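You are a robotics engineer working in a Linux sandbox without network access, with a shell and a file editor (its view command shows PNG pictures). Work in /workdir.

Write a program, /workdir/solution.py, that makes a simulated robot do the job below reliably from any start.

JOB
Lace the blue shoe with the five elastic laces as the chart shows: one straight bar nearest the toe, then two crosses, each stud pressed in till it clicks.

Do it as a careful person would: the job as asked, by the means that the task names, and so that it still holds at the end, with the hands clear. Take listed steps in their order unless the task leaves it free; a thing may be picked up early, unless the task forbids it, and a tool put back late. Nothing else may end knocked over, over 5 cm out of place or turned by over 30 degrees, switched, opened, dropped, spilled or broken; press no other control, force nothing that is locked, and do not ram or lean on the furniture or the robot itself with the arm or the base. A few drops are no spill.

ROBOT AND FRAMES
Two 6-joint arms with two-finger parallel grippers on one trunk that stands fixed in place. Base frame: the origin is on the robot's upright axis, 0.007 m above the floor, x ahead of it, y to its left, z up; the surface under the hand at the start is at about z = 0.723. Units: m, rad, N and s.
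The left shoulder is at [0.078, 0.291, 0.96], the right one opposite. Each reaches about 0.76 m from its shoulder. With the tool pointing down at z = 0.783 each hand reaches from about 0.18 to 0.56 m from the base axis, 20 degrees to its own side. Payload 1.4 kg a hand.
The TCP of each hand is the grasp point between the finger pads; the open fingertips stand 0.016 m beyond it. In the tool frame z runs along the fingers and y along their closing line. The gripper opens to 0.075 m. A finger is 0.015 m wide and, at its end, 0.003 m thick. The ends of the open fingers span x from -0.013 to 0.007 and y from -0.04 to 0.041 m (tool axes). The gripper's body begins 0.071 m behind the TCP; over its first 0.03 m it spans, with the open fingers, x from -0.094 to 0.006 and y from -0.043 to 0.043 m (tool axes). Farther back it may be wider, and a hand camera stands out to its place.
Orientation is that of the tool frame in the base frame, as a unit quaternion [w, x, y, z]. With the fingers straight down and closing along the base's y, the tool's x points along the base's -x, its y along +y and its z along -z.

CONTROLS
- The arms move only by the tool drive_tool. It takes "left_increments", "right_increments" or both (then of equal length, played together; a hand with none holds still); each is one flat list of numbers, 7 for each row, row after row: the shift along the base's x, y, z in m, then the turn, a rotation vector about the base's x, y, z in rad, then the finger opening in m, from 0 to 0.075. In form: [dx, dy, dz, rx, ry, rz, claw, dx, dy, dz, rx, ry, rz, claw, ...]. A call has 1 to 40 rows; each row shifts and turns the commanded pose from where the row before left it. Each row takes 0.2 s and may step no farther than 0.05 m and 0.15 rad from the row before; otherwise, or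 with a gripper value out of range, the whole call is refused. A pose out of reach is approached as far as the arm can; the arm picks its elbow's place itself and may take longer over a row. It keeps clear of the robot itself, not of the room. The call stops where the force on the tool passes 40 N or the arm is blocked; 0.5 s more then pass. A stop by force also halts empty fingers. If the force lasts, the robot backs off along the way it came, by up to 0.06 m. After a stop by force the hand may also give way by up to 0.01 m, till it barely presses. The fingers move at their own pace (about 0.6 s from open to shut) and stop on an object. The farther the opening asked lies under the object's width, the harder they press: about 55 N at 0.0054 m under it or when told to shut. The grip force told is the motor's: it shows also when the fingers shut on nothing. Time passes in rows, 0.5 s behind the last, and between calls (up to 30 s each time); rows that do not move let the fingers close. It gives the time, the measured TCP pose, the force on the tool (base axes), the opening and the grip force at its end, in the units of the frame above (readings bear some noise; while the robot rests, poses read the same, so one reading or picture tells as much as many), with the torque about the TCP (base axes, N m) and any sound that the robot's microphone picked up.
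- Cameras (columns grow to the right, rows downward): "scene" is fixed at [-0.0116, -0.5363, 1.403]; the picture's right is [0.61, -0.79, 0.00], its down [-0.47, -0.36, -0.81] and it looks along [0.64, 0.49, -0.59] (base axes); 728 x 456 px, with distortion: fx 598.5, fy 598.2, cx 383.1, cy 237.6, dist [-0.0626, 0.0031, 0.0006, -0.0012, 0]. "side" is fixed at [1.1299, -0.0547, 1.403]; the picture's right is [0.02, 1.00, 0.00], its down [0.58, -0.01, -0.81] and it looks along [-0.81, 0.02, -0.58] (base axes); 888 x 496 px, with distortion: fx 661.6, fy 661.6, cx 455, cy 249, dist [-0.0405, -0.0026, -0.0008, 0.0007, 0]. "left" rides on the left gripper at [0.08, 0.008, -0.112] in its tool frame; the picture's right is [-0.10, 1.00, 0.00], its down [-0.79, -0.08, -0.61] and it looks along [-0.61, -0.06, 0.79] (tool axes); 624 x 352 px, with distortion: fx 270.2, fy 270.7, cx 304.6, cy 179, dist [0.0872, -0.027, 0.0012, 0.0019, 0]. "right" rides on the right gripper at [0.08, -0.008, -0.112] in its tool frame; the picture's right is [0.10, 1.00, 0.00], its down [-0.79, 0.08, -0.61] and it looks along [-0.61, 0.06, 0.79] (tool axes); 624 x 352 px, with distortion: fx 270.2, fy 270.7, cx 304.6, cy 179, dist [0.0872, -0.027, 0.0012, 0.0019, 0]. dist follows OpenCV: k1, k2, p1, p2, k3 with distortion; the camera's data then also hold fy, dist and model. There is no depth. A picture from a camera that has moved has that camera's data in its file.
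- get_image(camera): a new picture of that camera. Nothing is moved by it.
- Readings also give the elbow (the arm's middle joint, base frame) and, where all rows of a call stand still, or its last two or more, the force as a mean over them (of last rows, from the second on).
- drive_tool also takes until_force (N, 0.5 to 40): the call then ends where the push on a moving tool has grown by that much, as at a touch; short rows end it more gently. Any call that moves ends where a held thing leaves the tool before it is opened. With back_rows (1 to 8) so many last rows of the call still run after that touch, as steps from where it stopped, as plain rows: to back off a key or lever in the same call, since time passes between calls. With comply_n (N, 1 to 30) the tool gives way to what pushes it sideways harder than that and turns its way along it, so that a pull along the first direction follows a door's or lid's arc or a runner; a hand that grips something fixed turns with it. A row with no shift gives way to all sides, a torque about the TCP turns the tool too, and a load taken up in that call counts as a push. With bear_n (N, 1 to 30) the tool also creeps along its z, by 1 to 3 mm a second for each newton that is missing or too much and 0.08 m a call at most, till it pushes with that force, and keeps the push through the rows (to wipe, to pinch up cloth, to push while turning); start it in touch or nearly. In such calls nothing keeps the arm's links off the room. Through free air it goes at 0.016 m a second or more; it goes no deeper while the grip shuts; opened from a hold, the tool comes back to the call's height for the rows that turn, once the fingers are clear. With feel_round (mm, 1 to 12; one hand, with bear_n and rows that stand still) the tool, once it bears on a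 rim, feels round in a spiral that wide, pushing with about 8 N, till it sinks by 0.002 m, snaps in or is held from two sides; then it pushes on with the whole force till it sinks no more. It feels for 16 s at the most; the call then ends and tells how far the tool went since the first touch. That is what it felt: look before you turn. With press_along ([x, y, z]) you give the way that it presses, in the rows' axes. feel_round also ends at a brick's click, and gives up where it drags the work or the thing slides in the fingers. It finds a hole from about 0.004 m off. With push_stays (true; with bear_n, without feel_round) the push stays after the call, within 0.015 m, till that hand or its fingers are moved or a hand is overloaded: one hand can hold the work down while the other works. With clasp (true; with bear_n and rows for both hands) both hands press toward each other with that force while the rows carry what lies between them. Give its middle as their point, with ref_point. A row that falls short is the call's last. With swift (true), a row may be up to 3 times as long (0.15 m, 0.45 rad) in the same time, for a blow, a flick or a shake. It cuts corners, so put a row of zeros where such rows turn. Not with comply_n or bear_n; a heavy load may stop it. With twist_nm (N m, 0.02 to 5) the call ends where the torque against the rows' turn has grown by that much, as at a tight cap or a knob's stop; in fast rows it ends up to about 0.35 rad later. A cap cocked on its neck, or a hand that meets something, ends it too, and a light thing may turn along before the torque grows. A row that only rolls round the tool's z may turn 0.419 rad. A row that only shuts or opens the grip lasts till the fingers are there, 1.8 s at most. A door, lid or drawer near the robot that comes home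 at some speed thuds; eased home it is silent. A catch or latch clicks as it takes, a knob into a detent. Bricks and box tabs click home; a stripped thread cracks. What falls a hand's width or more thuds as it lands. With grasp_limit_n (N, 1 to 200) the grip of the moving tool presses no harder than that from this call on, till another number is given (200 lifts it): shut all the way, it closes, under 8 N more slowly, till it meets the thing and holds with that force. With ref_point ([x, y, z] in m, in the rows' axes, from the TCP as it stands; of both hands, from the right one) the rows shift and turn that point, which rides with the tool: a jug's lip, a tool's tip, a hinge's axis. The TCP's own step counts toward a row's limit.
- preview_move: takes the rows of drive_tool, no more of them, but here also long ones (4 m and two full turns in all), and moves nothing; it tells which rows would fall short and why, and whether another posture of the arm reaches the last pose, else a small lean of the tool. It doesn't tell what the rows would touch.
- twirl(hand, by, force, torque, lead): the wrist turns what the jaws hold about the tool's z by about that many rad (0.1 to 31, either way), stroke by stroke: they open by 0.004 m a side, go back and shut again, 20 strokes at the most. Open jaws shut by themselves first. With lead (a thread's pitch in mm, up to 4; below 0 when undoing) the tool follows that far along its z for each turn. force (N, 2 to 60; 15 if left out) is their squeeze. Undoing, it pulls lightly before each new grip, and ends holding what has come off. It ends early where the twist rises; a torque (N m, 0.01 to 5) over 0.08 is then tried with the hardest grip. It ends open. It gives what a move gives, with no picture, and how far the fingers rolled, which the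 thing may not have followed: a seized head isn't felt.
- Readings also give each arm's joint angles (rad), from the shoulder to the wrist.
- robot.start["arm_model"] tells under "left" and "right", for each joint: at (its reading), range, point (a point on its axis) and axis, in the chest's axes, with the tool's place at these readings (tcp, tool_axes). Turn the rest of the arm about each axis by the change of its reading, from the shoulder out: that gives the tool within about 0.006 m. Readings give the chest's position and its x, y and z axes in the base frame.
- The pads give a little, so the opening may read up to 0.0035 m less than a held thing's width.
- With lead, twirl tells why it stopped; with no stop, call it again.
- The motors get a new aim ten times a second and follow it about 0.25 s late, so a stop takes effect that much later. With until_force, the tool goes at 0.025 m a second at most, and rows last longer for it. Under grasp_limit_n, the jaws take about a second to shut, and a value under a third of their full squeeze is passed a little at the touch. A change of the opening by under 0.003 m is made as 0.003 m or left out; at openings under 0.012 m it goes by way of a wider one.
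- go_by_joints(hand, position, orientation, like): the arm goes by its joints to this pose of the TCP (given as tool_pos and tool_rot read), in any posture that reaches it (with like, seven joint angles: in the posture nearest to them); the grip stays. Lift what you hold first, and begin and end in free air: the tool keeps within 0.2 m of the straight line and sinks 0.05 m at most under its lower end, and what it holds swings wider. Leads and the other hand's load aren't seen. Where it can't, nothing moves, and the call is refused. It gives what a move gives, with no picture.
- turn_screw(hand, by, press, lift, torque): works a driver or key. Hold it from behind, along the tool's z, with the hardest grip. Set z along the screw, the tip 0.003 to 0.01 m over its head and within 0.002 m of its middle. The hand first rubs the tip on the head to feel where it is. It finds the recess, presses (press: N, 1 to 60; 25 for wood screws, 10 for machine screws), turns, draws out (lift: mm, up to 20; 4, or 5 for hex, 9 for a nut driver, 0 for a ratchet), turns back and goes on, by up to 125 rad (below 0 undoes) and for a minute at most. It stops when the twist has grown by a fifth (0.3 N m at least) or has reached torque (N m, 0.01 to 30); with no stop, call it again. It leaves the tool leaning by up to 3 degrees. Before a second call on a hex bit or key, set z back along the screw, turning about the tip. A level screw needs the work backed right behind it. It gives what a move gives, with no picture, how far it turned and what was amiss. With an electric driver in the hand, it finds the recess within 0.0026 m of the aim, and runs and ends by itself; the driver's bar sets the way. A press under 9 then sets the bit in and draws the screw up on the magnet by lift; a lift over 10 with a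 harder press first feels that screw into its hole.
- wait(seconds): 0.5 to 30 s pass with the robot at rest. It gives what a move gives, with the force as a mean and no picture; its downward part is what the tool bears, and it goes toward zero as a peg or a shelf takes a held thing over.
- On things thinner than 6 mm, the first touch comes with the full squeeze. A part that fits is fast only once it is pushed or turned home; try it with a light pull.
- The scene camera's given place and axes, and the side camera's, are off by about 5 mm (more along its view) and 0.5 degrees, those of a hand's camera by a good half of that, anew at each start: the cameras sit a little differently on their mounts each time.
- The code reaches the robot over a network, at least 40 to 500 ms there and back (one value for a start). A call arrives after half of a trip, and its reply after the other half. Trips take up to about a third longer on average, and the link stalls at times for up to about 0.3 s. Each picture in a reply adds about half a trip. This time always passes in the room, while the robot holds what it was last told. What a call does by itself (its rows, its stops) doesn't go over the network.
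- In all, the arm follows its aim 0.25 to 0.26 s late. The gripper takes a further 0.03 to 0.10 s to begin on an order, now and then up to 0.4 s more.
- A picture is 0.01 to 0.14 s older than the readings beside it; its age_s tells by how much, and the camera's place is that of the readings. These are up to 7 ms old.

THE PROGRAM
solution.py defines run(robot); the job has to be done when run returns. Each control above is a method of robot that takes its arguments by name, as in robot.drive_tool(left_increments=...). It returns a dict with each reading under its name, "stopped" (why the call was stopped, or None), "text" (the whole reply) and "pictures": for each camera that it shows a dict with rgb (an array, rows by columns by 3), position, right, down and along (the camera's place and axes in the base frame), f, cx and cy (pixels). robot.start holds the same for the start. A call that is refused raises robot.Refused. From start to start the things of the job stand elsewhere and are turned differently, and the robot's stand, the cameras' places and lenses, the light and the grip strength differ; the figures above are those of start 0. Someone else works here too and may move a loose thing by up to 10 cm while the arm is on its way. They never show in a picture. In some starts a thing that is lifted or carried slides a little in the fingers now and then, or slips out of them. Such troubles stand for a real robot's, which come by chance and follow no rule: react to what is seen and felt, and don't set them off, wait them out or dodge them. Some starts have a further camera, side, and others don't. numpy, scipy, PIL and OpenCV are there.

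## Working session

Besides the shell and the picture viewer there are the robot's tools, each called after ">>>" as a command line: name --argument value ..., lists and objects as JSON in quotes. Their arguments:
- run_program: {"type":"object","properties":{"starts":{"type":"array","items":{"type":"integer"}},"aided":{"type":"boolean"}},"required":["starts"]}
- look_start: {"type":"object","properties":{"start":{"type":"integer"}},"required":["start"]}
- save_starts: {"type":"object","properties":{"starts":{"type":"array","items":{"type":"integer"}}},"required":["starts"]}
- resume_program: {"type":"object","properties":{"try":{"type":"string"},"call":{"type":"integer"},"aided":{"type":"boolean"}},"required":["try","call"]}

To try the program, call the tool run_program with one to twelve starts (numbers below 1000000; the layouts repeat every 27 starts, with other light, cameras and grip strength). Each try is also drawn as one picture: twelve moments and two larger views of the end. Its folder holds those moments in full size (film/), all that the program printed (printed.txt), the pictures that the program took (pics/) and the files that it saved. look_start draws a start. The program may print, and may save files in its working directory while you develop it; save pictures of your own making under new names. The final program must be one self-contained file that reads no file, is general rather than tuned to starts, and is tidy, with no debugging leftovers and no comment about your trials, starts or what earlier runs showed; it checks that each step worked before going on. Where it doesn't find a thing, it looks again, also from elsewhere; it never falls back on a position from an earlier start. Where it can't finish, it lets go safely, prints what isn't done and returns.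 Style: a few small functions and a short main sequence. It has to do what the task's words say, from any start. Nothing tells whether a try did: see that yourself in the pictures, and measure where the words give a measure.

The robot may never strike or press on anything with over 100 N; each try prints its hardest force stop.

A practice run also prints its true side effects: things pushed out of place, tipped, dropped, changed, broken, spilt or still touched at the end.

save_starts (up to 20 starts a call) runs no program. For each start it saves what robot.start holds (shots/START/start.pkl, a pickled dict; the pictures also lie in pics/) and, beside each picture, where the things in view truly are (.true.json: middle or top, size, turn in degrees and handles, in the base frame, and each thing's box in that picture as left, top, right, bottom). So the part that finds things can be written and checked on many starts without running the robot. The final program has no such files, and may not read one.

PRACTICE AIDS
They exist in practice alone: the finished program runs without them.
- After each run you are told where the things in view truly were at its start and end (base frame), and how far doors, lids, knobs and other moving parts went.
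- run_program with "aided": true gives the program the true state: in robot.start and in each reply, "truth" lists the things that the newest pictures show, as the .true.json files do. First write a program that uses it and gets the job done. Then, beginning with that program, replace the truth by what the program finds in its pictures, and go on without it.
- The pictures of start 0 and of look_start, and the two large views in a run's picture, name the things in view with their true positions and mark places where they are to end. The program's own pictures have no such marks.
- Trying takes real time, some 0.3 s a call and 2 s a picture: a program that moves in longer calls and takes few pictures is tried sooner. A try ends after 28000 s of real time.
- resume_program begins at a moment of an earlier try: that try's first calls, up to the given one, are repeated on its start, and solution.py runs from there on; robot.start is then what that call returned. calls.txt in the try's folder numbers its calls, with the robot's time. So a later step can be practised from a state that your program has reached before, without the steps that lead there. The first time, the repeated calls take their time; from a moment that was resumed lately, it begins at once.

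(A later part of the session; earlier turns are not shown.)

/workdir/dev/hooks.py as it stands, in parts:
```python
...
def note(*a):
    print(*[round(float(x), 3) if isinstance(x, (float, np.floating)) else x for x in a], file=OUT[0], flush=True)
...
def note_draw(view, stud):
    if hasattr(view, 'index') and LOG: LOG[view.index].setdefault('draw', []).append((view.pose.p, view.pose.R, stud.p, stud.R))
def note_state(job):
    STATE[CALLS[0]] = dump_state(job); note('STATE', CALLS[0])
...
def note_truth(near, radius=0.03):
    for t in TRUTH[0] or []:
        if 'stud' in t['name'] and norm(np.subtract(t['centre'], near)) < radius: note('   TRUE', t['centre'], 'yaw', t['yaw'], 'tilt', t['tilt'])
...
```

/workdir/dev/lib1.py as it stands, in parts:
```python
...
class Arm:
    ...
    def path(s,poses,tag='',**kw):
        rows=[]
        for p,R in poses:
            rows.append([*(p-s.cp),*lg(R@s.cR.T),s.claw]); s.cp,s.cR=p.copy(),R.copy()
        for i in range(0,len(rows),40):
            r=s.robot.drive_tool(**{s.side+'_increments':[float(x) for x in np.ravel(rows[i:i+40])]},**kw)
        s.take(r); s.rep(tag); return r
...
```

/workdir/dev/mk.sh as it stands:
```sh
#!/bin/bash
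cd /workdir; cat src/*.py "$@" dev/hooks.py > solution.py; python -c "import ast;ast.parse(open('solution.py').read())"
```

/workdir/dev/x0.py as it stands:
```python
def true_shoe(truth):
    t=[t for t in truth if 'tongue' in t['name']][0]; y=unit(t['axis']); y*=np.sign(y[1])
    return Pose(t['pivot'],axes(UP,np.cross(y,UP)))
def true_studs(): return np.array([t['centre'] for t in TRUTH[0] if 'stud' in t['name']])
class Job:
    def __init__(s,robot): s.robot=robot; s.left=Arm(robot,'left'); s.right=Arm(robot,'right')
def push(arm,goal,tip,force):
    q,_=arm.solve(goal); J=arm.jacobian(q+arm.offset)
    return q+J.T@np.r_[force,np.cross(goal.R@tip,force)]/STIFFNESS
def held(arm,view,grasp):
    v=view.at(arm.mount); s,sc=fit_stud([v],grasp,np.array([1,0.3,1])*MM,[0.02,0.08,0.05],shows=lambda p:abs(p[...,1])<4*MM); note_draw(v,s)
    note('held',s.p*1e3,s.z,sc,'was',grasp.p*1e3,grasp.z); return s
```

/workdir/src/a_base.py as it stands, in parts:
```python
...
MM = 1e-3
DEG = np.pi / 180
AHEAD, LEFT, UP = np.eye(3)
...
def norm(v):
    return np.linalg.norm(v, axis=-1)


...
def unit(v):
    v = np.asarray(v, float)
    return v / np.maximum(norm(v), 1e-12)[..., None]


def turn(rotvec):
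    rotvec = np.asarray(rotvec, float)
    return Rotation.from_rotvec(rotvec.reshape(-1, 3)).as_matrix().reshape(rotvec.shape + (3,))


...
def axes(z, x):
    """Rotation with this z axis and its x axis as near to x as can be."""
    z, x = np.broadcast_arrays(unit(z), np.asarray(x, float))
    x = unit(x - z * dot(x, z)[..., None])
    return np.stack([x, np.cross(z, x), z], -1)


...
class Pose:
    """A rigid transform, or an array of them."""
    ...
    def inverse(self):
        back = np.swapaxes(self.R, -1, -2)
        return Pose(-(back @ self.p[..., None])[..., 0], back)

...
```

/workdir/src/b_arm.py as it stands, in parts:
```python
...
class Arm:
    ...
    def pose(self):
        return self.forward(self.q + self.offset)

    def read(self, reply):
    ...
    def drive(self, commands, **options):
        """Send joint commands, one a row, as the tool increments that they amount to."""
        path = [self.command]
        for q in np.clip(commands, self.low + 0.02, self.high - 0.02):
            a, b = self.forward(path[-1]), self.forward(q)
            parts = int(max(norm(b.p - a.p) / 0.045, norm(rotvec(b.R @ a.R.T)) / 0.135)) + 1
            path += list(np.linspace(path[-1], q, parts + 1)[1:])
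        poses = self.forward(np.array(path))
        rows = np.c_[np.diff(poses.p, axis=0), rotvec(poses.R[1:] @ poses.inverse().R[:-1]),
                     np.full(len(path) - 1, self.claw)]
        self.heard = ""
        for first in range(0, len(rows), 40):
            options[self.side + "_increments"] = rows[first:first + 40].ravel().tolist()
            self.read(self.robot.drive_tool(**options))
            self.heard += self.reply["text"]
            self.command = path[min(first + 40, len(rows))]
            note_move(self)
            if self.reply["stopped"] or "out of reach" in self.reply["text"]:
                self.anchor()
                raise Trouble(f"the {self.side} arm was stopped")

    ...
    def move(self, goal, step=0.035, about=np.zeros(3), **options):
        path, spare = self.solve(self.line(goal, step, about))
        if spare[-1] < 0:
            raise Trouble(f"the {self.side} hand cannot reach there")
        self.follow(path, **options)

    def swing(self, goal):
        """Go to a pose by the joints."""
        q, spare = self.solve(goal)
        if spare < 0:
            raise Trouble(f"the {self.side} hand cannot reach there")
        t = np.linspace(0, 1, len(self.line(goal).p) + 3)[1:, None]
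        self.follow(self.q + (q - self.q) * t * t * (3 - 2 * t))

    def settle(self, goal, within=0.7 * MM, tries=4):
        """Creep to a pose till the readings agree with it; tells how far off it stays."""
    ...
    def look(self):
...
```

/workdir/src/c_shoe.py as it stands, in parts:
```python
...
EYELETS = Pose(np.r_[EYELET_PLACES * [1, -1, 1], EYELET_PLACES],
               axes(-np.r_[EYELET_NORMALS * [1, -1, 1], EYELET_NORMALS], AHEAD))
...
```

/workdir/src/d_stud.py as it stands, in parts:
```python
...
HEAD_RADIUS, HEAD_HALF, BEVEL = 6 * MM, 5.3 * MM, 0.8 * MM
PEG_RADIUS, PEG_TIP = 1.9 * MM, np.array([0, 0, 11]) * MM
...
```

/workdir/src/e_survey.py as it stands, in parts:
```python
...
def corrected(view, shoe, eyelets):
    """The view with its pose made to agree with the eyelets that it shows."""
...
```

View /workdir/v/a.jpg

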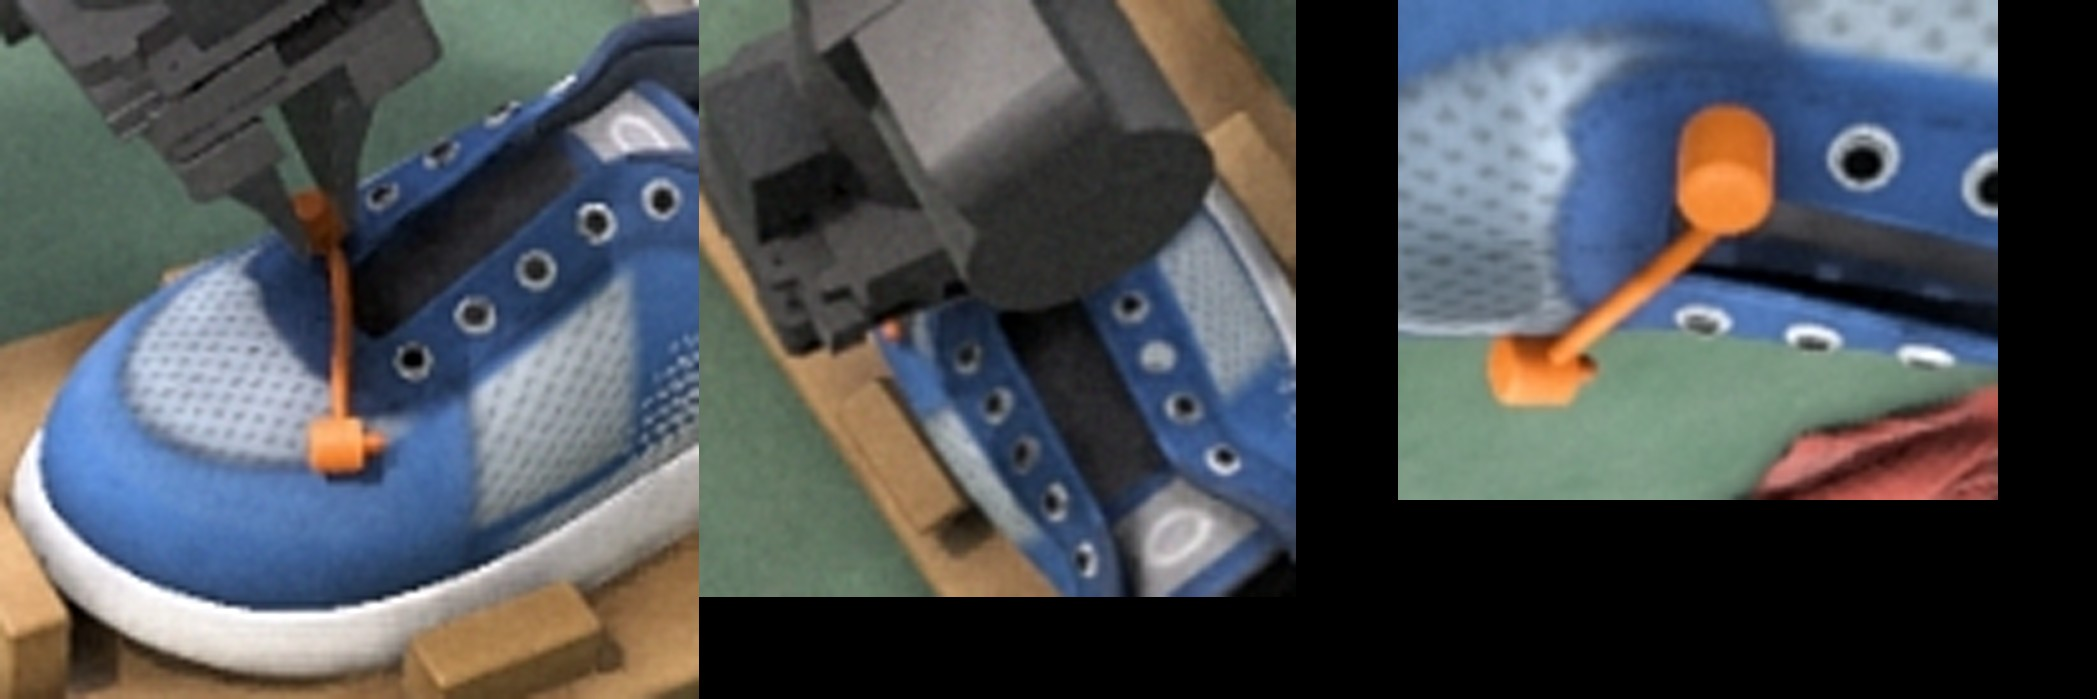

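```bash
cd /workdir && python - <<'E'
s=open('dev/x1.py').read()
s+='''
    shoe=job.shoe; g=job.grasp; e,p=5,0
    E=shoe@EYELETS[e]; seat=Pose(E.p-E.z*HEAD_HALF,axes(E.z,shoe(EYELETS.p[p])-E.p)); hole=Pose(E.p,seat.R)
    T=seat@g.inverse()
    a.swing(T+(UP*0.1+seat.x*0.045))
    a.move(T+(UP*0.05+seat.x*0.04),step=0.015)
    a.settle(T+-seat.z*0.009,tries=2); v=corrected(a.look(),shoe,range(10)); note_draw(v,v.tool@g)
    job.grasp=held(a,v,g); job.hole=hole+(a.pose.p-v.tool.p); note_state(job)
    tests(job,[(0,0,0,0),(0,2,0,0),(0,0,0,15)])
def tipoff(a,hole,g): 
    s=a.pose@g; return (hole.inverse()(s(PEG_TIP))*1e3).round(1), ((s.z@hole.R)[:2]/DEG).round()
def tests(job,cases):
    a=job.right; g=job.grasp; hole=job.hole
    for dx,dy,rx,ry in cases:
        note('CASE',dx,dy,rx,ry)
        tip=hole@Pose([dx*MM,dy*MM,0],turn([rx*DEG,ry*DEG,0])); T=tip@Pose(-PEG_TIP)@g.inverse()
        a.move(T+-hole.z*0.008); a.settle(T+-hole.z*0.002,tries=3); note('at',*tipoff(a,hole,g)); T=T+tip.z*0.005
        for f in (3,8,14,20,26):
            c=push(a,T,g(PEG_TIP),hole.z*f); a.drive(list(np.linspace(a.command,c,5)[1:])); note('F',f,*tipoff(a,hole,g),'SNAP' if 'snap' in a.heard else '')
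            if 'snap' in a.heard: break
        snapped='snap' in a.heard
        a.drive(list(np.linspace(a.command,a.q,6)[1:])); v=corrected(a.look(),job.shoe,range(10)); note_truth(a.pose.p,0.03)
        note('tipcorr',Pose((job.shoe@EYELETS[5]).p,hole.R).inverse()((v.tool@g)(PEG_TIP))*1e3); g=held(a,v,g)
        P=a.pose
        for f in (3,8,13,18,23,28) if snapped else ():
            c=push(a,P,g(PEG_TIP),-hole.z*f); a.drive(list(np.linspace(a.command,c,4)[1:])); note('pull',f,*tipoff(a,hole,g),a.width)
            if norm(a.pose.p-P.p)>0.008: break
        else:
            if snapped: a.drive(list(np.linspace(a.command,a.q,6)[1:])); return
        a.move(P+-hole.z*0.014)
        if a.width<0.005: return
'''
open('dev/x4.py','w').write(s)
E
dev/mk.sh dev/x0.py dev/x4.py
```

```text
(no output)
```

>>> run_program --starts '[7]' --aided true

```text
start 7: the program ran to its end; ended at 141 s after 80 calls; force stops 0; side effects: elastic a is still touched; picture: runs/014_start7/film.png
truly, at the start (base frame, m): orange elastic lace middle [0.585, -0.032, 0.756]; lace stud middle [0.554, -0.028, 0.756], turned -98.0 degrees; lace stud middle [0.616, -0.037, 0.756], turned 82.0 degrees; orange elastic lace middle [0.579, -0.074, 0.756]; lace stud middle [0.548, -0.069, 0.756], turned -98.0 degrees; lace stud middle [0.61, -0.078, 0.756], turned 82.0 degrees; orange elastic lace middle [0.573, -0.115, 0.756]; lace stud middle [0.542, -0.111, 0.756], turned -98.0 degrees; lace stud middle [0.604, -0.12, 0.756], turned 82.0 degrees; orange elastic lace middle [0.567, -0.157, 0.756]; lace stud middle [0.536, -0.152, 0.756], turned -98.0 degrees; lace stud middle [0.598, -0.161, 0.756], turned 82.0 degrees; orange elastic lace middle [0.561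, -0.199, 0.756]; lace stud middle [0.53, -0.194, 0.756], turned -98.0 degrees; lace stud middle [0.592, -0.203, 0.756], turned 82.0 degrees; blue shoe tongue middle [0.456, -0.444, 0.84], turned to -6.5 degrees (shut -43.0, open 0.0)
truly, at the end (base frame, m): orange elastic lace middle [0.585, -0.032, 0.756]; lace stud middle [0.555, -0.028, 0.756], turned -98.0 degrees; lace stud middle [0.616, -0.036, 0.756], turned 82.0 degrees; orange elastic lace middle [0.579, -0.074, 0.756]; lace stud middle [0.549, -0.069, 0.756], turned -98.0 degrees; lace stud middle [0.61, -0.078, 0.756], turned 82.0 degrees; orange elastic lace middle [0.573, -0.115, 0.756]; lace stud middle [0.543, -0.111, 0.756], turned -98.0 degrees; lace stud middle [0.604, -0.12, 0.756], turned 82.0 degrees; orange elastic lace middle [0.567, -0.157, 0.756]; lace stud middle [0.537, -0.152, 0.756], turned -98.0 degrees; lace stud middle [0.598, -0.161, 0.756], turned 82.0 degrees; orange elastic lace middle [0.391, -0.423, 0.841]; lace stud middle [0.407, -0.4, 0.846], turned 168.0 degrees; lace stud middle [0.373, -0.444, 0.828], turned -151.0 degrees; blue shoe tongue middle [0.456, -0.444, 0.84], turned to -6.5 degrees (shut -43.0, open 0.0)
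truly, parts that move: blue shoe tongue turns from -43 (shut) to 0 (open) degrees: -6.5 at the start, -6.5 to -6.5 on the way, -6.5 at the end
```

```bash
cd /workdir && grep -vE "^  \[.*  $|^survey" runs/014*/out.txt | cut -c1-200
```

```text
camera right [ 0.21 -0.07  0.66 -0.82 -4.31  0.66] 0.913
calibrated right [ -0.    -0.97  -1.12  -2.51   4.79  -0.51  -1.64   6.53   0.12 -14.44] 9 0.152
calibrated right [  0.01   5.35 -11.12 -50.08  61.33  40.13  12.28 -18.26   0.82 -13.83] 18 0.278
calibrated right [ -0.    12.82 -10.42 -58.51  60.91  23.34   3.59  -1.33  -5.37  14.79] 27 1.006
calibrated right [ -0.     6.2   -5.35 -58.08  58.42   3.56  -1.65   0.16   1.88  24.55] 36 1.02
calibrated right [  0.   -12.88   3.36 -51.04  58.52  51.55  -1.74   3.57   5.61 -50.39] 44 0.942
calibrated right [ -0.   -18.96  25.31 -73.67  51.27  38.85  -0.2    1.27  -2.41  13.16] 54 1.056
calibrated right [ -0.   -17.27  29.81 -80.16  48.74  16.27  -0.45  -0.64  -1.47  23.9 ] 60 1.144
the right hand cannot reach there
shoe [10.2  -8.7  -0.83] [ 0.    0.   -0.13]
STATE 17
stud [20.01 -9.37 -7.04] [-0.02 -0.02 -1.  ] 0.895
settle [-5.29 -0.87 -1.48] [-5.39 -3.44 -4.09 -8.71 -2.33 -2.43]
settle [1.61 0.26 0.35] [ 2.87 -1.67  6.36 -2.06  5.35  5.05]
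settle [ 0.97 -2.47  0.84] [-4.66  1.79  0.54  3.81 -1.89 -2.57]
settle [ 0.34  0.87 -0.3 ] [ 3.29 -1.23  1.62 -0.62  5.2   5.08]
stud [-0.76  1.75  1.53] 0.933
settle [ 0.11 -2.64 -1.7 ] [-6.36 -8.74 10.06 -1.49 -6.17 -3.97]
settle [-0.39  0.49 -2.41] [ 1.8  -6.01  1.38  3.57  2.83  3.65]
settle [-2.32 -1.47 -1.92] [ -5.15   0.56 -11.89  11.5   -4.6   -3.83]
settle [-0.89  0.56 -2.07] [ 1.63 -1.81 -6.15  8.42  2.9   2.7 ]
held [ 3.51 -0.   15.92] [0.37 0.   0.93] 0.395 was [ 1.9   0.   15.57] [ 0.32 -0.01  0.95]
held [ 4.49  0.03 15.51] [0.32 0.01 0.95] 0.426 was [ 3.51 -0.   15.92] [0.37 0.   0.93]
   TRUE [0.413, -0.173, 0.937] yaw -98.0 tilt 1
   TRUE [0.434, -0.175, 0.887] yaw 83.0 tilt 84
STATE 39
settle [ 1.74 -2.51  2.44] [ 3.68  9.47  4.18 -5.45  6.6   4.11]
settle [-3.14  1.81 -1.14] [-5.08 -8.03 -0.66 -0.28  1.51 -3.41]
corrected [5, 6, 7, 8, 9] [ 2.1   0.68 -0.16 -0.17 20.77  9.67]
held [ 4.37 -0.02 16.73] [0.33 0.01 0.94] 0.432 was [ 3.51 -0.   15.92] [0.37 0.   0.93]
STATE 44
CASE 0 0 0 0
settle [1.4  1.11 0.52] [ 5.48  3.4   2.03 -9.67  5.49  5.76]
settle [ 0.27  1.94 -1.09] [ 4.52 -0.22 -5.2   3.61  4.96  4.83]
settle [ 0.15 -0.06  0.1 ] [  1.38  -3.42   9.01 -12.75   2.57   2.79]
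at [-0.  -0.2 -1.9] [ 0. -0.]
F 3 [-0.8  4.2  4.4] [0. 1.] 
F 8 [-0.9  3.2  4.4] [0. 0.] 
F 14 [-1.3  3.2  4.7] [0. 0.] 
F 20 [-1.1  3.7  5.2] [-0.  1.] 
F 26 [-1.4  3.8  6.4] [-0.  1.] 
corrected [6, 7, 8, 9] [ 0.09 -0.17 -0.75  0.35  9.96  0.97]
   TRUE [0.409, -0.408, 0.836] yaw 169.0 tilt 25
tipcorr [-1.37  4.18  5.65]
held [ 3.17 -0.11 16.84] [0.31 0.02 0.95] 0.401 was [ 4.37 -0.02 16.73] [0.33 0.01 0.94]
CASE 0 2 0 0
settle [1.74 1.17 0.42] [ 5.88  5.4  -2.46 -3.85  4.04  2.21]
settle [-1.14 -0.46  0.78] [-2.83  1.36 -0.4   0.81  2.09  1.2 ]
settle [ 1.84 -0.4  -0.38] [ 5.82  0.6   1.73 -0.79  2.05  1.2 ]
at [-1.9  2.5 -1.8] [-0.  0.]
F 3 [0.6 4.3 3.7] [0. 0.] 
F 8 [-1.3  5.4  6.5] [0. 1.] 
F 14 [-1.6  5.5  6.9] [-0.  1.] 
F 20 [-1.6  5.5  7.1] [-0.  1.] 
F 26 [-1.9  5.7  7.5] [-0.  1.] 
corrected [6, 7, 8, 9] [ 0.25 -0.14 -0.42  0.27  8.03  1.17]
   TRUE [0.408, -0.407, 0.835] yaw 169.0 tilt 24
tipcorr [-1.66  6.56  6.42]
held [ 2.75 -0.17 17.05] [0.32 0.04 0.95] 0.398 was [ 3.17 -0.11 16.84] [0.31 0.02 0.95]
CASE 0 0 0 15
settle [-0.86  0.38  0.49] [-4.83 -0.47 -2.55  1.7  -4.91 -3.16]
settle [ 1.46 -0.72 -0.31] [ 1.95 -0.66  4.1  -3.46 -4.28  3.41]
settle [-1.01 -0.63  1.48] [-5.7  -0.05  2.6  -4.08 -2.42 -3.08]
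at [ 1.7  0.7 -1.3] [15.  0.]
F 3 [ 0. -2.  3.] [15. -1.] 
F 8 [-2.6 -0.9  6.1] [14. -0.] 
F 14 [-3.2 -0.5  6.5] [14. -0.] 
F 20 [-4.  -0.3  7.1] [14. -0.] 
F 26 [-4.3  0.   7.9] [14. -0.] 
corrected [7, 8, 9] [ 0.83  0.55 -1.97  0.48  3.56  1.9 ]
   TRUE [0.415, -0.402, 0.835] yaw 169.0 tilt 33
tipcorr [-3.7   0.67  8.32]
held [ 2.11 -0.15 16.82] [0.32 0.04 0.95] 0.362 was [ 2.75 -0.17 17.05] [0.32 0.04 0.95]
```

```bash
cd /workdir && python - <<'E'
s=open('src/b_arm.py').read()
s=s.replace("""            self.read(self.robot.drive_tool(**options))
            self.heard += self.reply["text"]
            self.command = path[min(first + 40, len(rows))]
""","""            self.command = path[min(first + 40, len(rows))]
            self.read(self.robot.drive_tool(**options))
            self.heard += self.reply["text"]
""")
open('src/b_arm.py','w').write(s)
E
cat > dev/x5.py <<'E'
def run(robot):
    job=Job(robot); a=job.right
    P=Pose([0.42,-0.16,0.87],axes([0.3,0,-1],-AHEAD)); a.swing(P)
    # staircase of all joints together
    c0=a.command.copy(); q0=a.q.copy(); c=c0.copy()
    for sgn in (1,-1):
        for k in range(16):
            c=c+sgn*np.array([2,5,4,4,4,3])*1e-3; a.drive([c]); note('S',((c-q0)*1e3).round().astype(int),((a.q-q0)*1e3).round(1))
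        for k in range(2): a.drive([c]*5); note('S wait',((a.q-q0)*1e3).round(1))
    rng=np.random.default_rng(0)
    for k in range(24):
        G=a.pose+unit(rng.normal(size=3))*(0.002 if k%2 else 0.007); a.settle(G,tries=1)
    note(a.lag*1e3)
E
dev/mk.sh dev/x0.py dev/x5.py
```

```text
(no output)
```

>>> run_program --starts '[7]' --aided true

```text
start 7: the program ran to its end; ended at 81 s after 61 calls; force stops 0; side effects: none; picture: runs/015_start7/film.png
truly, at the start (base frame, m): orange elastic lace middle [0.585, -0.032, 0.756]; lace stud middle [0.554, -0.028, 0.756], turned -98.0 degrees; lace stud middle [0.616, -0.037, 0.756], turned 82.0 degrees; orange elastic lace middle [0.579, -0.074, 0.756]; lace stud middle [0.548, -0.069, 0.756], turned -98.0 degrees; lace stud middle [0.61, -0.078, 0.756], turned 82.0 degrees; orange elastic lace middle [0.573, -0.115, 0.756]; lace stud middle [0.542, -0.111, 0.756], turned -98.0 degrees; lace stud middle [0.604, -0.12, 0.756], turned 82.0 degrees; orange elastic lace middle [0.567, -0.157, 0.756]; lace stud middle [0.536, -0.152, 0.756], turned -98.0 degrees; lace stud middle [0.598, -0.161, 0.756], turned 82.0 degrees; orange elastic lace middle [0.561, -0.199, 0.756]; lace stud middle [0.53, -0.194, 0.756], turned -98.0 degrees; lace stud middle [0.592, -0.203, 0.756], turned 82.0 degrees; blue shoe tongue middle [0.456, -0.444, 0.84], turned to -6.5 degrees (shut -43.0, open 0.0)
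truly, at the end (base frame, m): orange elastic lace middle [0.585, -0.032, 0.756]; lace stud middle [0.554, -0.028, 0.756], turned -98.0 degrees; lace stud middle [0.616, -0.037, 0.756], turned 82.0 degrees; orange elastic lace middle [0.579, -0.074, 0.756]; lace stud middle [0.548, -0.069, 0.756], turned -98.0 degrees; lace stud middle [0.61, -0.078, 0.756], turned 82.0 degrees; orange elastic lace middle [0.573, -0.115, 0.756]; lace stud middle [0.542, -0.111, 0.756], turned -98.0 degrees; lace stud middle [0.604, -0.12, 0.756], turned 82.0 degrees; orange elastic lace middle [0.567, -0.157, 0.756]; lace stud middle [0.536, -0.152, 0.756], turned -98.0 degrees; lace stud middle [0.598, -0.161, 0.756], turned 82.0 degrees; orange elastic lace middle [0.561, -0.199, 0.756]; lace stud middle [0.53, -0.194, 0.756], turned -98.0 degrees; lace stud middle [0.592, -0.203, 0.756], turned 82.0 degrees; lace holder middle [0.573, -0.115, 0.746], turned -98.0 degrees
truly, parts that move: blue shoe tongue turns from -43 (shut) to 0 (open) degrees: -6.5 at the start, -6.5 to -6.5 on the way, -6.5 at the end
```

```bash
cd /workdir; grep -vE "^  \[.*  $|^survey" runs/015*/out.txt | cut -c1-200
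```

```text
S [ -7  23  25 -16  25 -13] [-0.5  1.1 12.4 -4.7  0.2 -2.1]
S [ -5  28  29 -12  29 -10] [ 1.1  6.6 14.5 -6.3  7.4 -2.1]
S [-3 33 33 -8 33 -7] [ 0.3 14.8 17.6 -6.8 11.4 -0.3]
S [-1 38 37 -4 37 -4] [-1.7 17.3 23.  -5.9 16.4 -3.2]
S [ 1 43 41  0 41 -1] [ 1.3 25.3 26.  -6.2 21.2 -6.1]
S [ 3 48 45  4 45  2] [ 0.7 26.2 33.3 -6.4 26.3 -6.7]
S [ 5 53 49  8 49  5] [ 0.1 34.3 32.9 -4.2 28.1 -6.7]
S [ 7 58 53 12 53  8] [ 0.4 37.9 38.3 -2.3 28.  -6.6]
S [ 9 63 57 16 57 11] [ 0.2 48.4 40.4 10.1 33.1  0.3]
S [11 68 61 20 61 14] [ 1.7 48.5 49.1  9.8 37.3  1.3]
S [13 73 65 24 65 17] [ 5.  52.4 50.1 11.3 46.6  7.3]
S [15 78 69 28 69 20] [ 5.4 56.8 56.9 11.4 47.4  7.3]
S [17 83 73 32 73 23] [ 6.8 69.5 58.  24.  51.2 12.3]
S [19 88 77 36 77 26] [ 9.1 69.1 63.1 25.4 53.1 12.4]
S [21 93 81 40 81 29] [11.2 73.4 66.8 30.8 58.  17.4]
S [23 98 85 44 85 32] [14.5 74.6 72.8 30.4 62.9 22.4]
S wait [14.1 74.6 72.9 30.6 63.1 22.4]
S wait [14.1 74.6 72.9 30.6 63.1 22.4]
S [21 93 81 40 81 29] [14.3 75.3 72.  31.1 63.  22.4]
S [19 88 77 36 77 26] [14.3 75.3 71.6 32.7 63.  25. ]
S [17 83 73 32 73 23] [13.9 75.4 71.3 34.  63.  28. ]
S [15 78 69 28 69 20] [14.5 74.9 72.8 32.8 61.3 28.9]
S [13 73 65 24 65 17] [13.2 76.5 72.6 32.8 61.6 26.9]
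S [11 68 61 20 61 14] [14.4 76.7 72.2 32.4 65.6 26.9]
S [ 9 63 57 16 57 11] [13.9 77.2 72.3 30.1 64.2 26. ]
S [ 7 58 53 12 53  8] [13.6 76.9 65.  30.  64.4 24. ]
S [ 5 53 49  8 49  5] [11.3 76.6 64.9 23.2 58.5 19.9]
S [ 3 48 45  4 45  2] [11.7 76.9 57.1 21.1 58.3 19. ]
S [ 1 43 41  0 41 -1] [10.6 72.5 57.1 11.3 57.4 14.9]
S [-1 38 37 -4 37 -4] [ 9.7 65.6 56.9  9.1 53.8 13.8]
S [-3 33 33 -8 33 -7] [ 7.  65.5 48.6  7.8 50.2  9.9]
S [ -5  28  29 -12  29 -10] [ 2.9 56.4 48.3  2.  43.7  4.9]
S [ -7  23  25 -16  25 -13] [ 1.3 55.7 36.4  0.5 39.5 -0.1]
S [ -9  18  21 -20  21 -16] [ 0.  51.1 32.9  0.8 36.2 -4. ]
S wait [-0.4 51.1 32.9  0.7 34.4 -4.1]
S wait [-0.4 51.1 32.9  0.7 34.4 -4.1]
settle [ 0.09 -0.57 -0.06] [-2.46 -2.98  4.14 -3.51 -3.08 -2.35]
settle [-1.13  1.01 -0.38] [ 1.41  2.6  -6.33  2.51 -0.22  1.27]
settle [ 0.55 -1.6  -0.82] [-2.96 -3.77  2.37  3.4   0.67  1.1 ]
settle [0.06 1.54 0.25] [ 3.53  3.23 -3.42  1.27 -0.41  0.57]
settle [0.69 0.79 0.05] [ 2.08  1.8  -1.72  3.09 -1.05  0.58]
settle [-0.04  0.26  0.47] [ 0.16  1.16  0.26 -1.75 -0.45  0.84]
settle [-1.17 -0.05 -0.4 ] [-1.67 -1.23 -0.91 -2.27 -1.69 -1.76]
settle [-0.59  0.38  0.19] [ 1.48  4.37 -6.31  4.37  3.68  4.31]
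settle [-1.    0.25 -0.58] [ 0.06  1.59 -5.83  3.95  0.62  0.87]
settle [-1.5   0.83  0.52] [ 0.04  3.14 -3.84 -3.23 -0.79  0.4 ]
settle [-0.35  0.08  0.04] [-0.41  0.92 -1.57  0.32 -0.74 -0.77]
settle [0.53 0.38 0.52] [ 2.03 -0.1   3.02 -2.94  2.99  5.08]
settle [ 0.25 -0.42 -0.66] [-1.46 -3.13  2.02  0.67 -1.89  0.63]
settle [ 2.07 -0.27  0.56] [ 1.6  -0.21  4.59  1.12  0.54 -1.8 ]
settle [-0.58  0.    0.17] [ 0.05  0.79 -0.97 -1.28  1.5  -0.04]
settle [-0.42  0.27 -0.36] [-1.18  0.65 -2.95  2.43 -2.55  4.02]
settle [-0.27  0.46 -0.31] [ 1.86 -1.46  0.89 -1.88  2.79  2.87]
settle [ 1.44 -0.52  0.4 ] [-0.15  4.52 -4.19  9.77 -0.14  1.31]
settle [ 0.68 -0.67 -0.31] [-0.92 -4.2   5.53 -1.99  0.03  1.06]
settle [ 0.65 -0.63  0.89] [-0.02 -1.15  6.02 -5.32  1.94 -2.88]
settle [ 1.66 -1.18 -0.32] [-0.73 -3.89  5.68  1.93  0.74 -0.33]
settle [ 0.6  -0.88 -0.03] [-2.61 -1.04  1.67  1.19 -4.13 -7.52]
settle [0.48 0.46 0.17] [ 1.28 -3.86  7.06 -7.18 -0.6  -0.12]
settle [ 1.96 -0.22 -0.14] [ 1.48 -0.24  1.45  5.65 -0.58 -2.  ]
[[  8.61  22.41  15.72  12.92  20.27  14.23]
 [ -8.09 -29.89 -19.78 -15.76 -16.26 -14.54]]
```

```bash
cd /workdir && python - <<'E'
s=open('dev/x4.py').read()
s=s.replace("a.settle(T+-hole.z*0.002,tries=3); note('at',*tipoff(a,hole,g)); T=T+tip.z*0.005","a.settle(T+-hole.z*0.002,tries=3); note('at',*tipoff(a,hole,g)); T=T+tip.z*0.003; lag=a.lag.copy(); a.move(T); a.lag=lag; note('down',*tipoff(a,hole,g))")
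s=s.replace("0.0135","0.0125").replace("[(0,0,0,0),(0,2,0,0),(0,0,0,15)]","[(0,0,0,0),(0,2,0,0),(0,-2,0,0),(2,0,0,0),(-2,0,0,0)]")
open('dev/x4.py','w').write(s)
E
dev/mk.sh dev/x0.py dev/x4.py
```

```text
(no output)
```

>>> run_program --starts '[7]' --aided true

```text
start 7: the program ran to its end; ended at 194 s after 114 calls; force stops 0; side effects: elastic a is still touched; picture: runs/016_start7/film.png
truly, at the start (base frame, m): orange elastic lace middle [0.585, -0.032, 0.756]; lace stud middle [0.554, -0.028, 0.756], turned -98.0 degrees; lace stud middle [0.616, -0.037, 0.756], turned 82.0 degrees; orange elastic lace middle [0.579, -0.074, 0.756]; lace stud middle [0.548, -0.069, 0.756], turned -98.0 degrees; lace stud middle [0.61, -0.078, 0.756], turned 82.0 degrees; orange elastic lace middle [0.573, -0.115, 0.756]; lace stud middle [0.542, -0.111, 0.756], turned -98.0 degrees; lace stud middle [0.604, -0.12, 0.756], turned 82.0 degrees; orange elastic lace middle [0.567, -0.157, 0.756]; lace stud middle [0.536, -0.152, 0.756], turned -98.0 degrees; lace stud middle [0.598, -0.161, 0.756], turned 82.0 degrees; orange elastic lace middle [0.561, -0.199, 0.756]; lace stud middle [0.53, -0.194, 0.756], turned -98.0 degrees; lace stud middle [0.592, -0.203, 0.756], turned 82.0 degrees; blue shoe tongue middle [0.456, -0.444, 0.84], turned to -6.5 degrees (shut -43.0, open 0.0)
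truly, at the end (base frame, m): orange elastic lace middle [0.585, -0.032, 0.756]; lace stud middle [0.554, -0.028, 0.756], turned -98.0 degrees; lace stud middle [0.616, -0.037, 0.756], turned 82.0 degrees; orange elastic lace middle [0.579, -0.074, 0.756]; lace stud middle [0.548, -0.069, 0.756], turned -98.0 degrees; lace stud middle [0.61, -0.078, 0.756], turned 82.0 degrees; orange elastic lace middle [0.573, -0.115, 0.756]; lace stud middle [0.542, -0.111, 0.756], turned -98.0 degrees; lace stud middle [0.603, -0.12, 0.756], turned 82.0 degrees; orange elastic lace middle [0.567, -0.157, 0.756]; lace stud middle [0.536, -0.152, 0.756], turned -98.0 degrees; lace stud middle [0.597, -0.162, 0.756], turned 82.0 degrees; orange elastic lace middle [0.39, -0.434, 0.84]; lace stud middle [0.405, -0.409, 0.845], turned 165.0 degrees; lace stud middle [0.371, -0.457, 0.832], turned -156.0 degrees; blue shoe tongue middle [0.447, -0.44, 0.853], turned to -6.7 degrees (shut -43.0, open 0.0)
truly, parts that move: blue shoe tongue turns from -43 (shut) to 0 (open) degrees: -6.5 at the start, -6.7 to -6.5 on the way, -6.7 at the end
```

```bash
cd /workdir; grep -vE "^  \[.*  $|^survey|^settle" runs/016*/out.txt | cut -c1-200
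```

```text
camera right [-0.54 -1.05 -0.08 -2.28 -3.58  0.81] 0.913
calibrated right [ -0.    -1.8   -1.93  -4.55   5.17  -0.55   0.07   6.66   0.83 -14.02] 10 0.108
calibrated right [  0.01   9.85 -10.29 -46.62  48.37  35.46  10.4  -14.22  -1.23 -11.23] 19 0.395
calibrated right [  0.    24.24 -21.7  -42.29  54.68  51.22   1.56  -0.96  -4.28 -17.76] 27 0.313
calibrated right [  0.    18.27 -23.23 -38.07  56.32  55.93  -0.33  -0.19   2.8   -4.07] 36 0.445
calibrated right [ -0.     8.65 -14.71 -40.93  54.15  59.18  -0.79   1.28   2.11  -5.55] 45 0.554
calibrated right [ -0.    -0.23   1.27 -58.34  47.97  48.32   0.86   0.62  -0.14  10.1 ] 54 0.654
calibrated right [ -0.     2.     1.19 -59.02  47.54  44.1   -0.11  -0.18  -0.83   5.76] 61 0.658
calibrated right [ -0.    -1.89  10.01 -69.21  45.41  27.37  -0.01  -0.43  -0.39  17.91] 68 0.883
shoe [11.65 -7.43 -1.13] [ 0.    0.   -1.08]
STATE 19
stud [16.06 -7.85 -5.31] [-0.  0. -1.] 0.968
stud [-0.1   0.01  0.2 ] 1.034
held [ 2.55  0.02 12.13] [0.3  0.01 0.95] 0.476 was [ 2.56  0.   12.65] [0.32 0.01 0.95]
held [ 2.91  0.1  11.86] [0.33 0.02 0.95] 0.464 was [ 2.55  0.02 12.13] [0.3  0.01 0.95]
   TRUE [0.415, -0.174, 0.94] yaw -100.0 tilt 1
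   TRUE [0.429, -0.177, 0.889] yaw 80.0 tilt 95
STATE 41
corrected [6, 7, 8, 9] [-0.26  0.32 -0.47 -0.01  6.1   2.89]
held [ 3.01  0.05 11.9 ] [0.39 0.01 0.92] 0.496 was [ 2.55  0.02 12.13] [0.3  0.01 0.95]
STATE 46
CASE 0 0 0 0
at [-0.1  1.  -1.7] [-0.  0.]
down [-0.8 -0.2  0.6] [-0.  0.]
F 3 [-2.1 -0.2  0.5] [-0.  0.] 
F 8 [-2.  -0.1  1.6] [-0.  0.] 
F 14 [-1.6  0.2  3.2] [-0.  0.] 
  [55] r t=105.0 lag [ -8  59  29  11 -37  10] F [-4.4, 2.2, 12.5] w 0.01 50.8  ['heard: snap']
F 20 [-1.6  0.1  6.3] [-0.  0.] SNAP
corrected [7, 8, 9] [ 0.1   0.6  -1.06  0.14  2.81  2.  ]
   TRUE [0.414, -0.413, 0.834] yaw 167.0 tilt 26
tipcorr [-1.8  -0.5   6.88]
held [ 2.9   0.03 11.67] [0.3  0.01 0.95] 0.487 was [ 3.01  0.05 11.9 ] [0.39 0.01 0.92]
pull 3 [-1.7 -0.1  6.2] [ 5. -0.] 0.01
pull 8 [-1.3 -0.3  6. ] [ 5. -0.] 0.01
pull 13 [-0.4 -3.1  3. ] [ 5. -1.] 0.01
pull 18 [ 1.3 -7.1 -1.7] [ 5. -1.] 0.01
CASE 0 2 0 0
at [-0.6  1.1 -6.3] [-0. -0.]
down [-0.2  0.7 -5.6] [-0. -0.]
F 3 [-0.1  0.4 -5.8] [-0. -0.] 
F 8 [ 0.1  0.5 -5.5] [-0. -0.] 
F 14 [-0.4  0.4 -5.2] [-0. -0.] 
F 20 [-0.1  2.6 -2.3] [-0.  0.] 
F 26 [-0.4  2.7 -1.3] [-0.  0.] 
   TRUE [0.41, -0.412, 0.843] yaw 167.0 tilt 25
tipcorr [-0.94 -1.57 -4.92]
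held [ 2.51  0.02 11.55] [0.3  0.02 0.95] 0.46 was [ 2.9   0.03 11.67] [0.3  0.01 0.95]
CASE 0 -2 0 0
at [-0.1  1.7  4.5] [-0.  1.]
down [-0.7  1.3  4.7] [0. 0.]
F 3 [1.  1.3 3.9] [0. 1.] 
F 8 [0.1 1.6 4.3] [0. 1.] 
F 14 [0.2 2.  4.7] [0. 1.] 
F 20 [0.1 2.1 4.9] [0. 1.] 
F 26 [0.1 2.3 5.3] [0. 1.] 
corrected [7, 8, 9] [ 2.    1.89 -1.12  0.09  3.14  3.  ]
   TRUE [0.412, -0.413, 0.834] yaw 166.0 tilt 24
tipcorr [-1.9 -0.3  5.9]
held [ 2.61  0.11 11.46] [0.32 0.02 0.95] 0.469 was [ 2.51  0.02 11.55] [0.3  0.02 0.95]
CASE 2 0 0 0
at [1.3 2.  0.6] [-0. -0.]
down [-0.4  2.9  3.2] [0. 1.]
F 3 [0.8 3.  3.1] [0. 1.] 
F 8 [0.7 3.2 3.2] [0. 1.] 
F 14 [0.6 3.6 4.2] [-0.  1.] 
F 20 [0.6 3.8 4.6] [-0.  1.] 
F 26 [0.6 3.9 4.8] [-0.  1.] 
corrected [7, 8, 9] [ 3.6   0.35 -1.38  0.37  3.64  1.2 ]
   TRUE [0.41, -0.414, 0.834] yaw 167.0 tilt 25
tipcorr [-0.1  -0.43  6.35]
held [ 2.87  0.1  11.17] [0.31 0.02 0.95] 0.479 was [ 2.61  0.11 11.46] [0.32 0.02 0.95]
CASE -2 0 0 0
at [ 2.3  4.9 -4.4] [1. 1.]
down [ 1.4  5.6 -3.8] [1. 1.]
F 3 [-2.2  0.9  4.4] [0. 0.] 
F 8 [-2.2  1.1  4.5] [0. 0.] 
F 14 [-2.1  1.4  4.6] [0. 0.] 
F 20 [-2.3  1.3  4.9] [0. 0.] 
F 26 [-2.3  1.5  5.3] [0. 0.] 
corrected [7, 8, 9] [ 1.15  0.61 -0.79  0.2   3.07  2.02]
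   TRUE [0.413, -0.411, 0.834] yaw 166.0 tilt 25
tipcorr [-2.83 -0.06  5.37]
held [ 2.85  0.09 10.9 ] [0.3  0.02 0.95] 0.461 was [ 2.87  0.1  11.17] [0.31 0.02 0.95]
```

```bash
cd /workdir && sed -n '/^pull 3/,$p' runs/016*/out.txt | cut -c1-130 | head -70; python dev/show.py 16 46-200 zoom 3
```

```text
pull 3 [-1.7 -0.1  6.2] [ 5. -0.] 0.01
  [59] r t=109.7 lag [  3 -27 -13   2  22   7] F [1.8, -0.7, -3.3] w 0.01 50.6  
pull 8 [-1.3 -0.3  6. ] [ 5. -0.] 0.01
  [60] r t=111.0 lag [  5 -34 -20   3  31   9] F [2.2, -1.1, -6.2] w 0.01 50.6  
pull 13 [-0.4 -3.1  3. ] [ 5. -1.] 0.01
  [61] r t=112.2 lag [  7 -37 -23  -4  36   8] F [1.6, -0.2, -6.2] w 0.01 50.7  
pull 18 [ 1.3 -7.1 -1.7] [ 5. -1.] 0.01
  [62] r t=113.9 lag [ 10 -32  12  22 -21  12] F [6.6, -2.2, -3.1] w 0.01 51.6  
CASE 0 2 0 0
  [63] r t=115.6 lag [-10 -32  11  -7 -21 -20] F [7.3, 0.0, -2.5] w 0.01 51.1  
  [64] r t=117.2 lag [-11  35  12 -24 -17 -14] F [-3.5, 3.0, 7.6] w 0.01 50.7  
settle [-0.99  0.86 -4.63] [  1.47 -16.5   -0.79  13.79  -2.74  -3.27]
  [65] r t=119.1 lag [-11  40  13 -29  24  21] F [-4.3, 2.3, 8.3] w 0.01 51.3  
settle [-0.85  0.76 -4.48] [  0.82 -15.69  -1.38  13.82  -4.57  -6.88]
  [66] r t=120.8 lag [-12  45  12 -32  26  24] F [-4.6, 3.3, 10.3] w 0.01 51.3  
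settle [-0.83  0.82 -4.28] [  0.68 -15.25  -0.81  12.07  -4.52  -6.93]
at [-0.6  1.1 -6.3] [-0. -0.]
  [67] r t=122.5 lag [-12  65  14 -51  25  22] F [-9.7, 5.3, 16.4] w 0.01 51.1  
down [-0.2  0.7 -5.6] [-0. -0.]
  [68] r t=124.0 lag [ -4  41   6 -27  -2   4] F [-7.6, 2.2, 10.4] w 0.01 50.9  
F 3 [-0.1  0.4 -5.8] [-0. -0.] 
  [69] r t=125.4 lag [ -5  57  14 -27  -7   4] F [-8.7, 3.8, 13.4] w 0.01 51.0  
F 8 [ 0.1  0.5 -5.5] [-0. -0.] 
  [70] r t=126.9 lag [ -9  76  24 -28 -11   1] F [-11.1, 4.5, 17.9] w 0.01 50.9  
F 14 [-0.4  0.4 -5.2] [-0. -0.] 
  [71] r t=128.4 lag [-10  87  34 -27 -16   5] F [-10.8, 5.8, 21.7] w 0.01 50.9  
F 20 [-0.1  2.6 -2.3] [-0.  0.] 
  [72] r t=129.8 lag [-12 103  44 -26 -21   2] F [-13.0, 6.1, 25.5] w 0.01 50.6  
F 26 [-0.4  2.7 -1.3] [-0.  0.] 
  [73] r t=131.5 lag [-5 13 -2  6 -3  2] F [-3.1, 1.2, 4.8] w 0.01 51.0  
   TRUE [0.41, -0.412, 0.843] yaw 167.0 tilt 25
tipcorr [-0.94 -1.57 -4.92]
held [ 2.51  0.02 11.55] [0.3  0.02 0.95] 0.46 was [ 2.9   0.03 11.67] [0.3  0.01 0.95]
  [75] r t=133.6 lag [ 12 -35 -26  11  22  20] F [1.0, -1.6, -8.0] w 0.01 50.9  
CASE 0 -2 0 0
  [76] r t=135.3 lag [-12  49 -12 -88 -30  23] F [-12.9, 5.5, 11.1] w 0.01 51.0  
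  [77] r t=137.3 lag [ -13   70   24 -111  -33   22] F [-9.5, 5.8, 18.8] w 0.01 51.3  
settle [ -5.19  -7.79 -10.25] [  2.35 -32.43 -12.88  86.88   9.9   -1.59]
  [78] r t=139.4 lag [ -14   72   27 -108  -35   23] F [-8.3, 5.2, 20.6] w 0.01 50.9  
settle [-5.13 -7.63 -9.91] [  1.78 -32.28 -11.08  82.67   9.17  -1.56]
  [79] r t=141.5 lag [ -7  21  16 -13 -21  17] F [0.1, 0.6, 4.4] w 0.01 50.6  
settle [ 1.94 -3.32  6.28] [ -5.77  20.54   3.94 -13.91  -7.56   5.38]
at [-0.1  1.7  4.5] [-0.  1.]
  [80] r t=143.2 lag [  7 -36 -23 -22  19 -16] F [1.2, -0.8, -5.6] w 0.01 51.5  
down [-0.7  1.3  4.7] [0. 0.]
  [81] r t=144.7 lag [-1  8  2 -4 -8  7] F [-0.4, 1.3, 1.2] w 0.01 50.6  
F 3 [1.  1.3 3.9] [0. 1.] 
  [82] r t=146.2 lag [ -5  24  10  -6 -12   4] F [-1.8, 0.1, 4.3] w 0.01 51.4  
F 8 [0.1 1.6 4.3] [0. 1.] 
  [83] r t=147.6 lag [ -7  44  19  -7 -17   5] F [-3.3, 2.4, 9.6] w 0.01 50.6  
F 14 [0.2 2.  4.7] [0. 1.] 
  [84] r t=149.1 lag [ -8  64  28  -8 -19   6] F [-4.7, 2.9, 14.5] w 0.01 50.6  
F 20 [0.1 2.1 4.9] [0. 1.] 
  [85] r t=150.6 lag [-11  83  38 -11 -24   7] F [-6.9, 4.1, 19.6] w 0.01 50.8  
F 26 [0.1 2.3 5.3] [0. 1.] 
  [86] r t=152.3 lag [-2  3 -3  6 -4 -7] F [-2.8, 1.7, 2.6] w 0.01 51.5  
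corrected [7, 8, 9] [ 2.    1.89 -1.12  0.09  3.14  3.  ]
   TRUE [0.412, -0.413, 0.834] yaw 166.0 tilt 24
tipcorr [-1.9 -0.3  5.9]
held [ 2.61  0.11 11.46] [0.32 0.02 0.95] 0.469 was [ 2.51  0.02 11.55] [0.3  0.02 0.95]
  [88] r t=154.4 lag [ 12 -48  -5  30  21  13] F [4.6, -3.3, -7.5] w 0.01 51.2  
CASE 2 0 0 0
  [89] r t=156.0 lag [ 11 -47  -7  20  28 -17] F [6.6, -2.7, -7.4] w 0.01 51.1  
  [90] r t=157.7 lag [ -8  18  -5 -13  23  -7] F [-1.6, 2.9, 3.0] w 0.01 50.4  
settle [ 0.85 -1.44  4.19] [-2.01 15.78 -1.86 -8.2   1.55 -9.32]
  [91] r t=159.4 lag [ 11 -46   8  34 -23  15] F [7.9, -3.2, -6.6] w 0.01 51.0  
settle [ 1.46 -2.26  2.58] [ -0.57   5.34  10.4  -15.17  -2.25   2.14]
  [92] r t=161.3 lag [ 12 -47 -28  35  27 -15] F [2.0, -1.8, -9.6] w 0.01 50.8  
settle [ 1.4  -1.99  2.32] [ -0.85   4.78   9.41 -13.96  -3.27   1.7 ]
at [1.3 2.  0.6] [-0. -0.]
6
```

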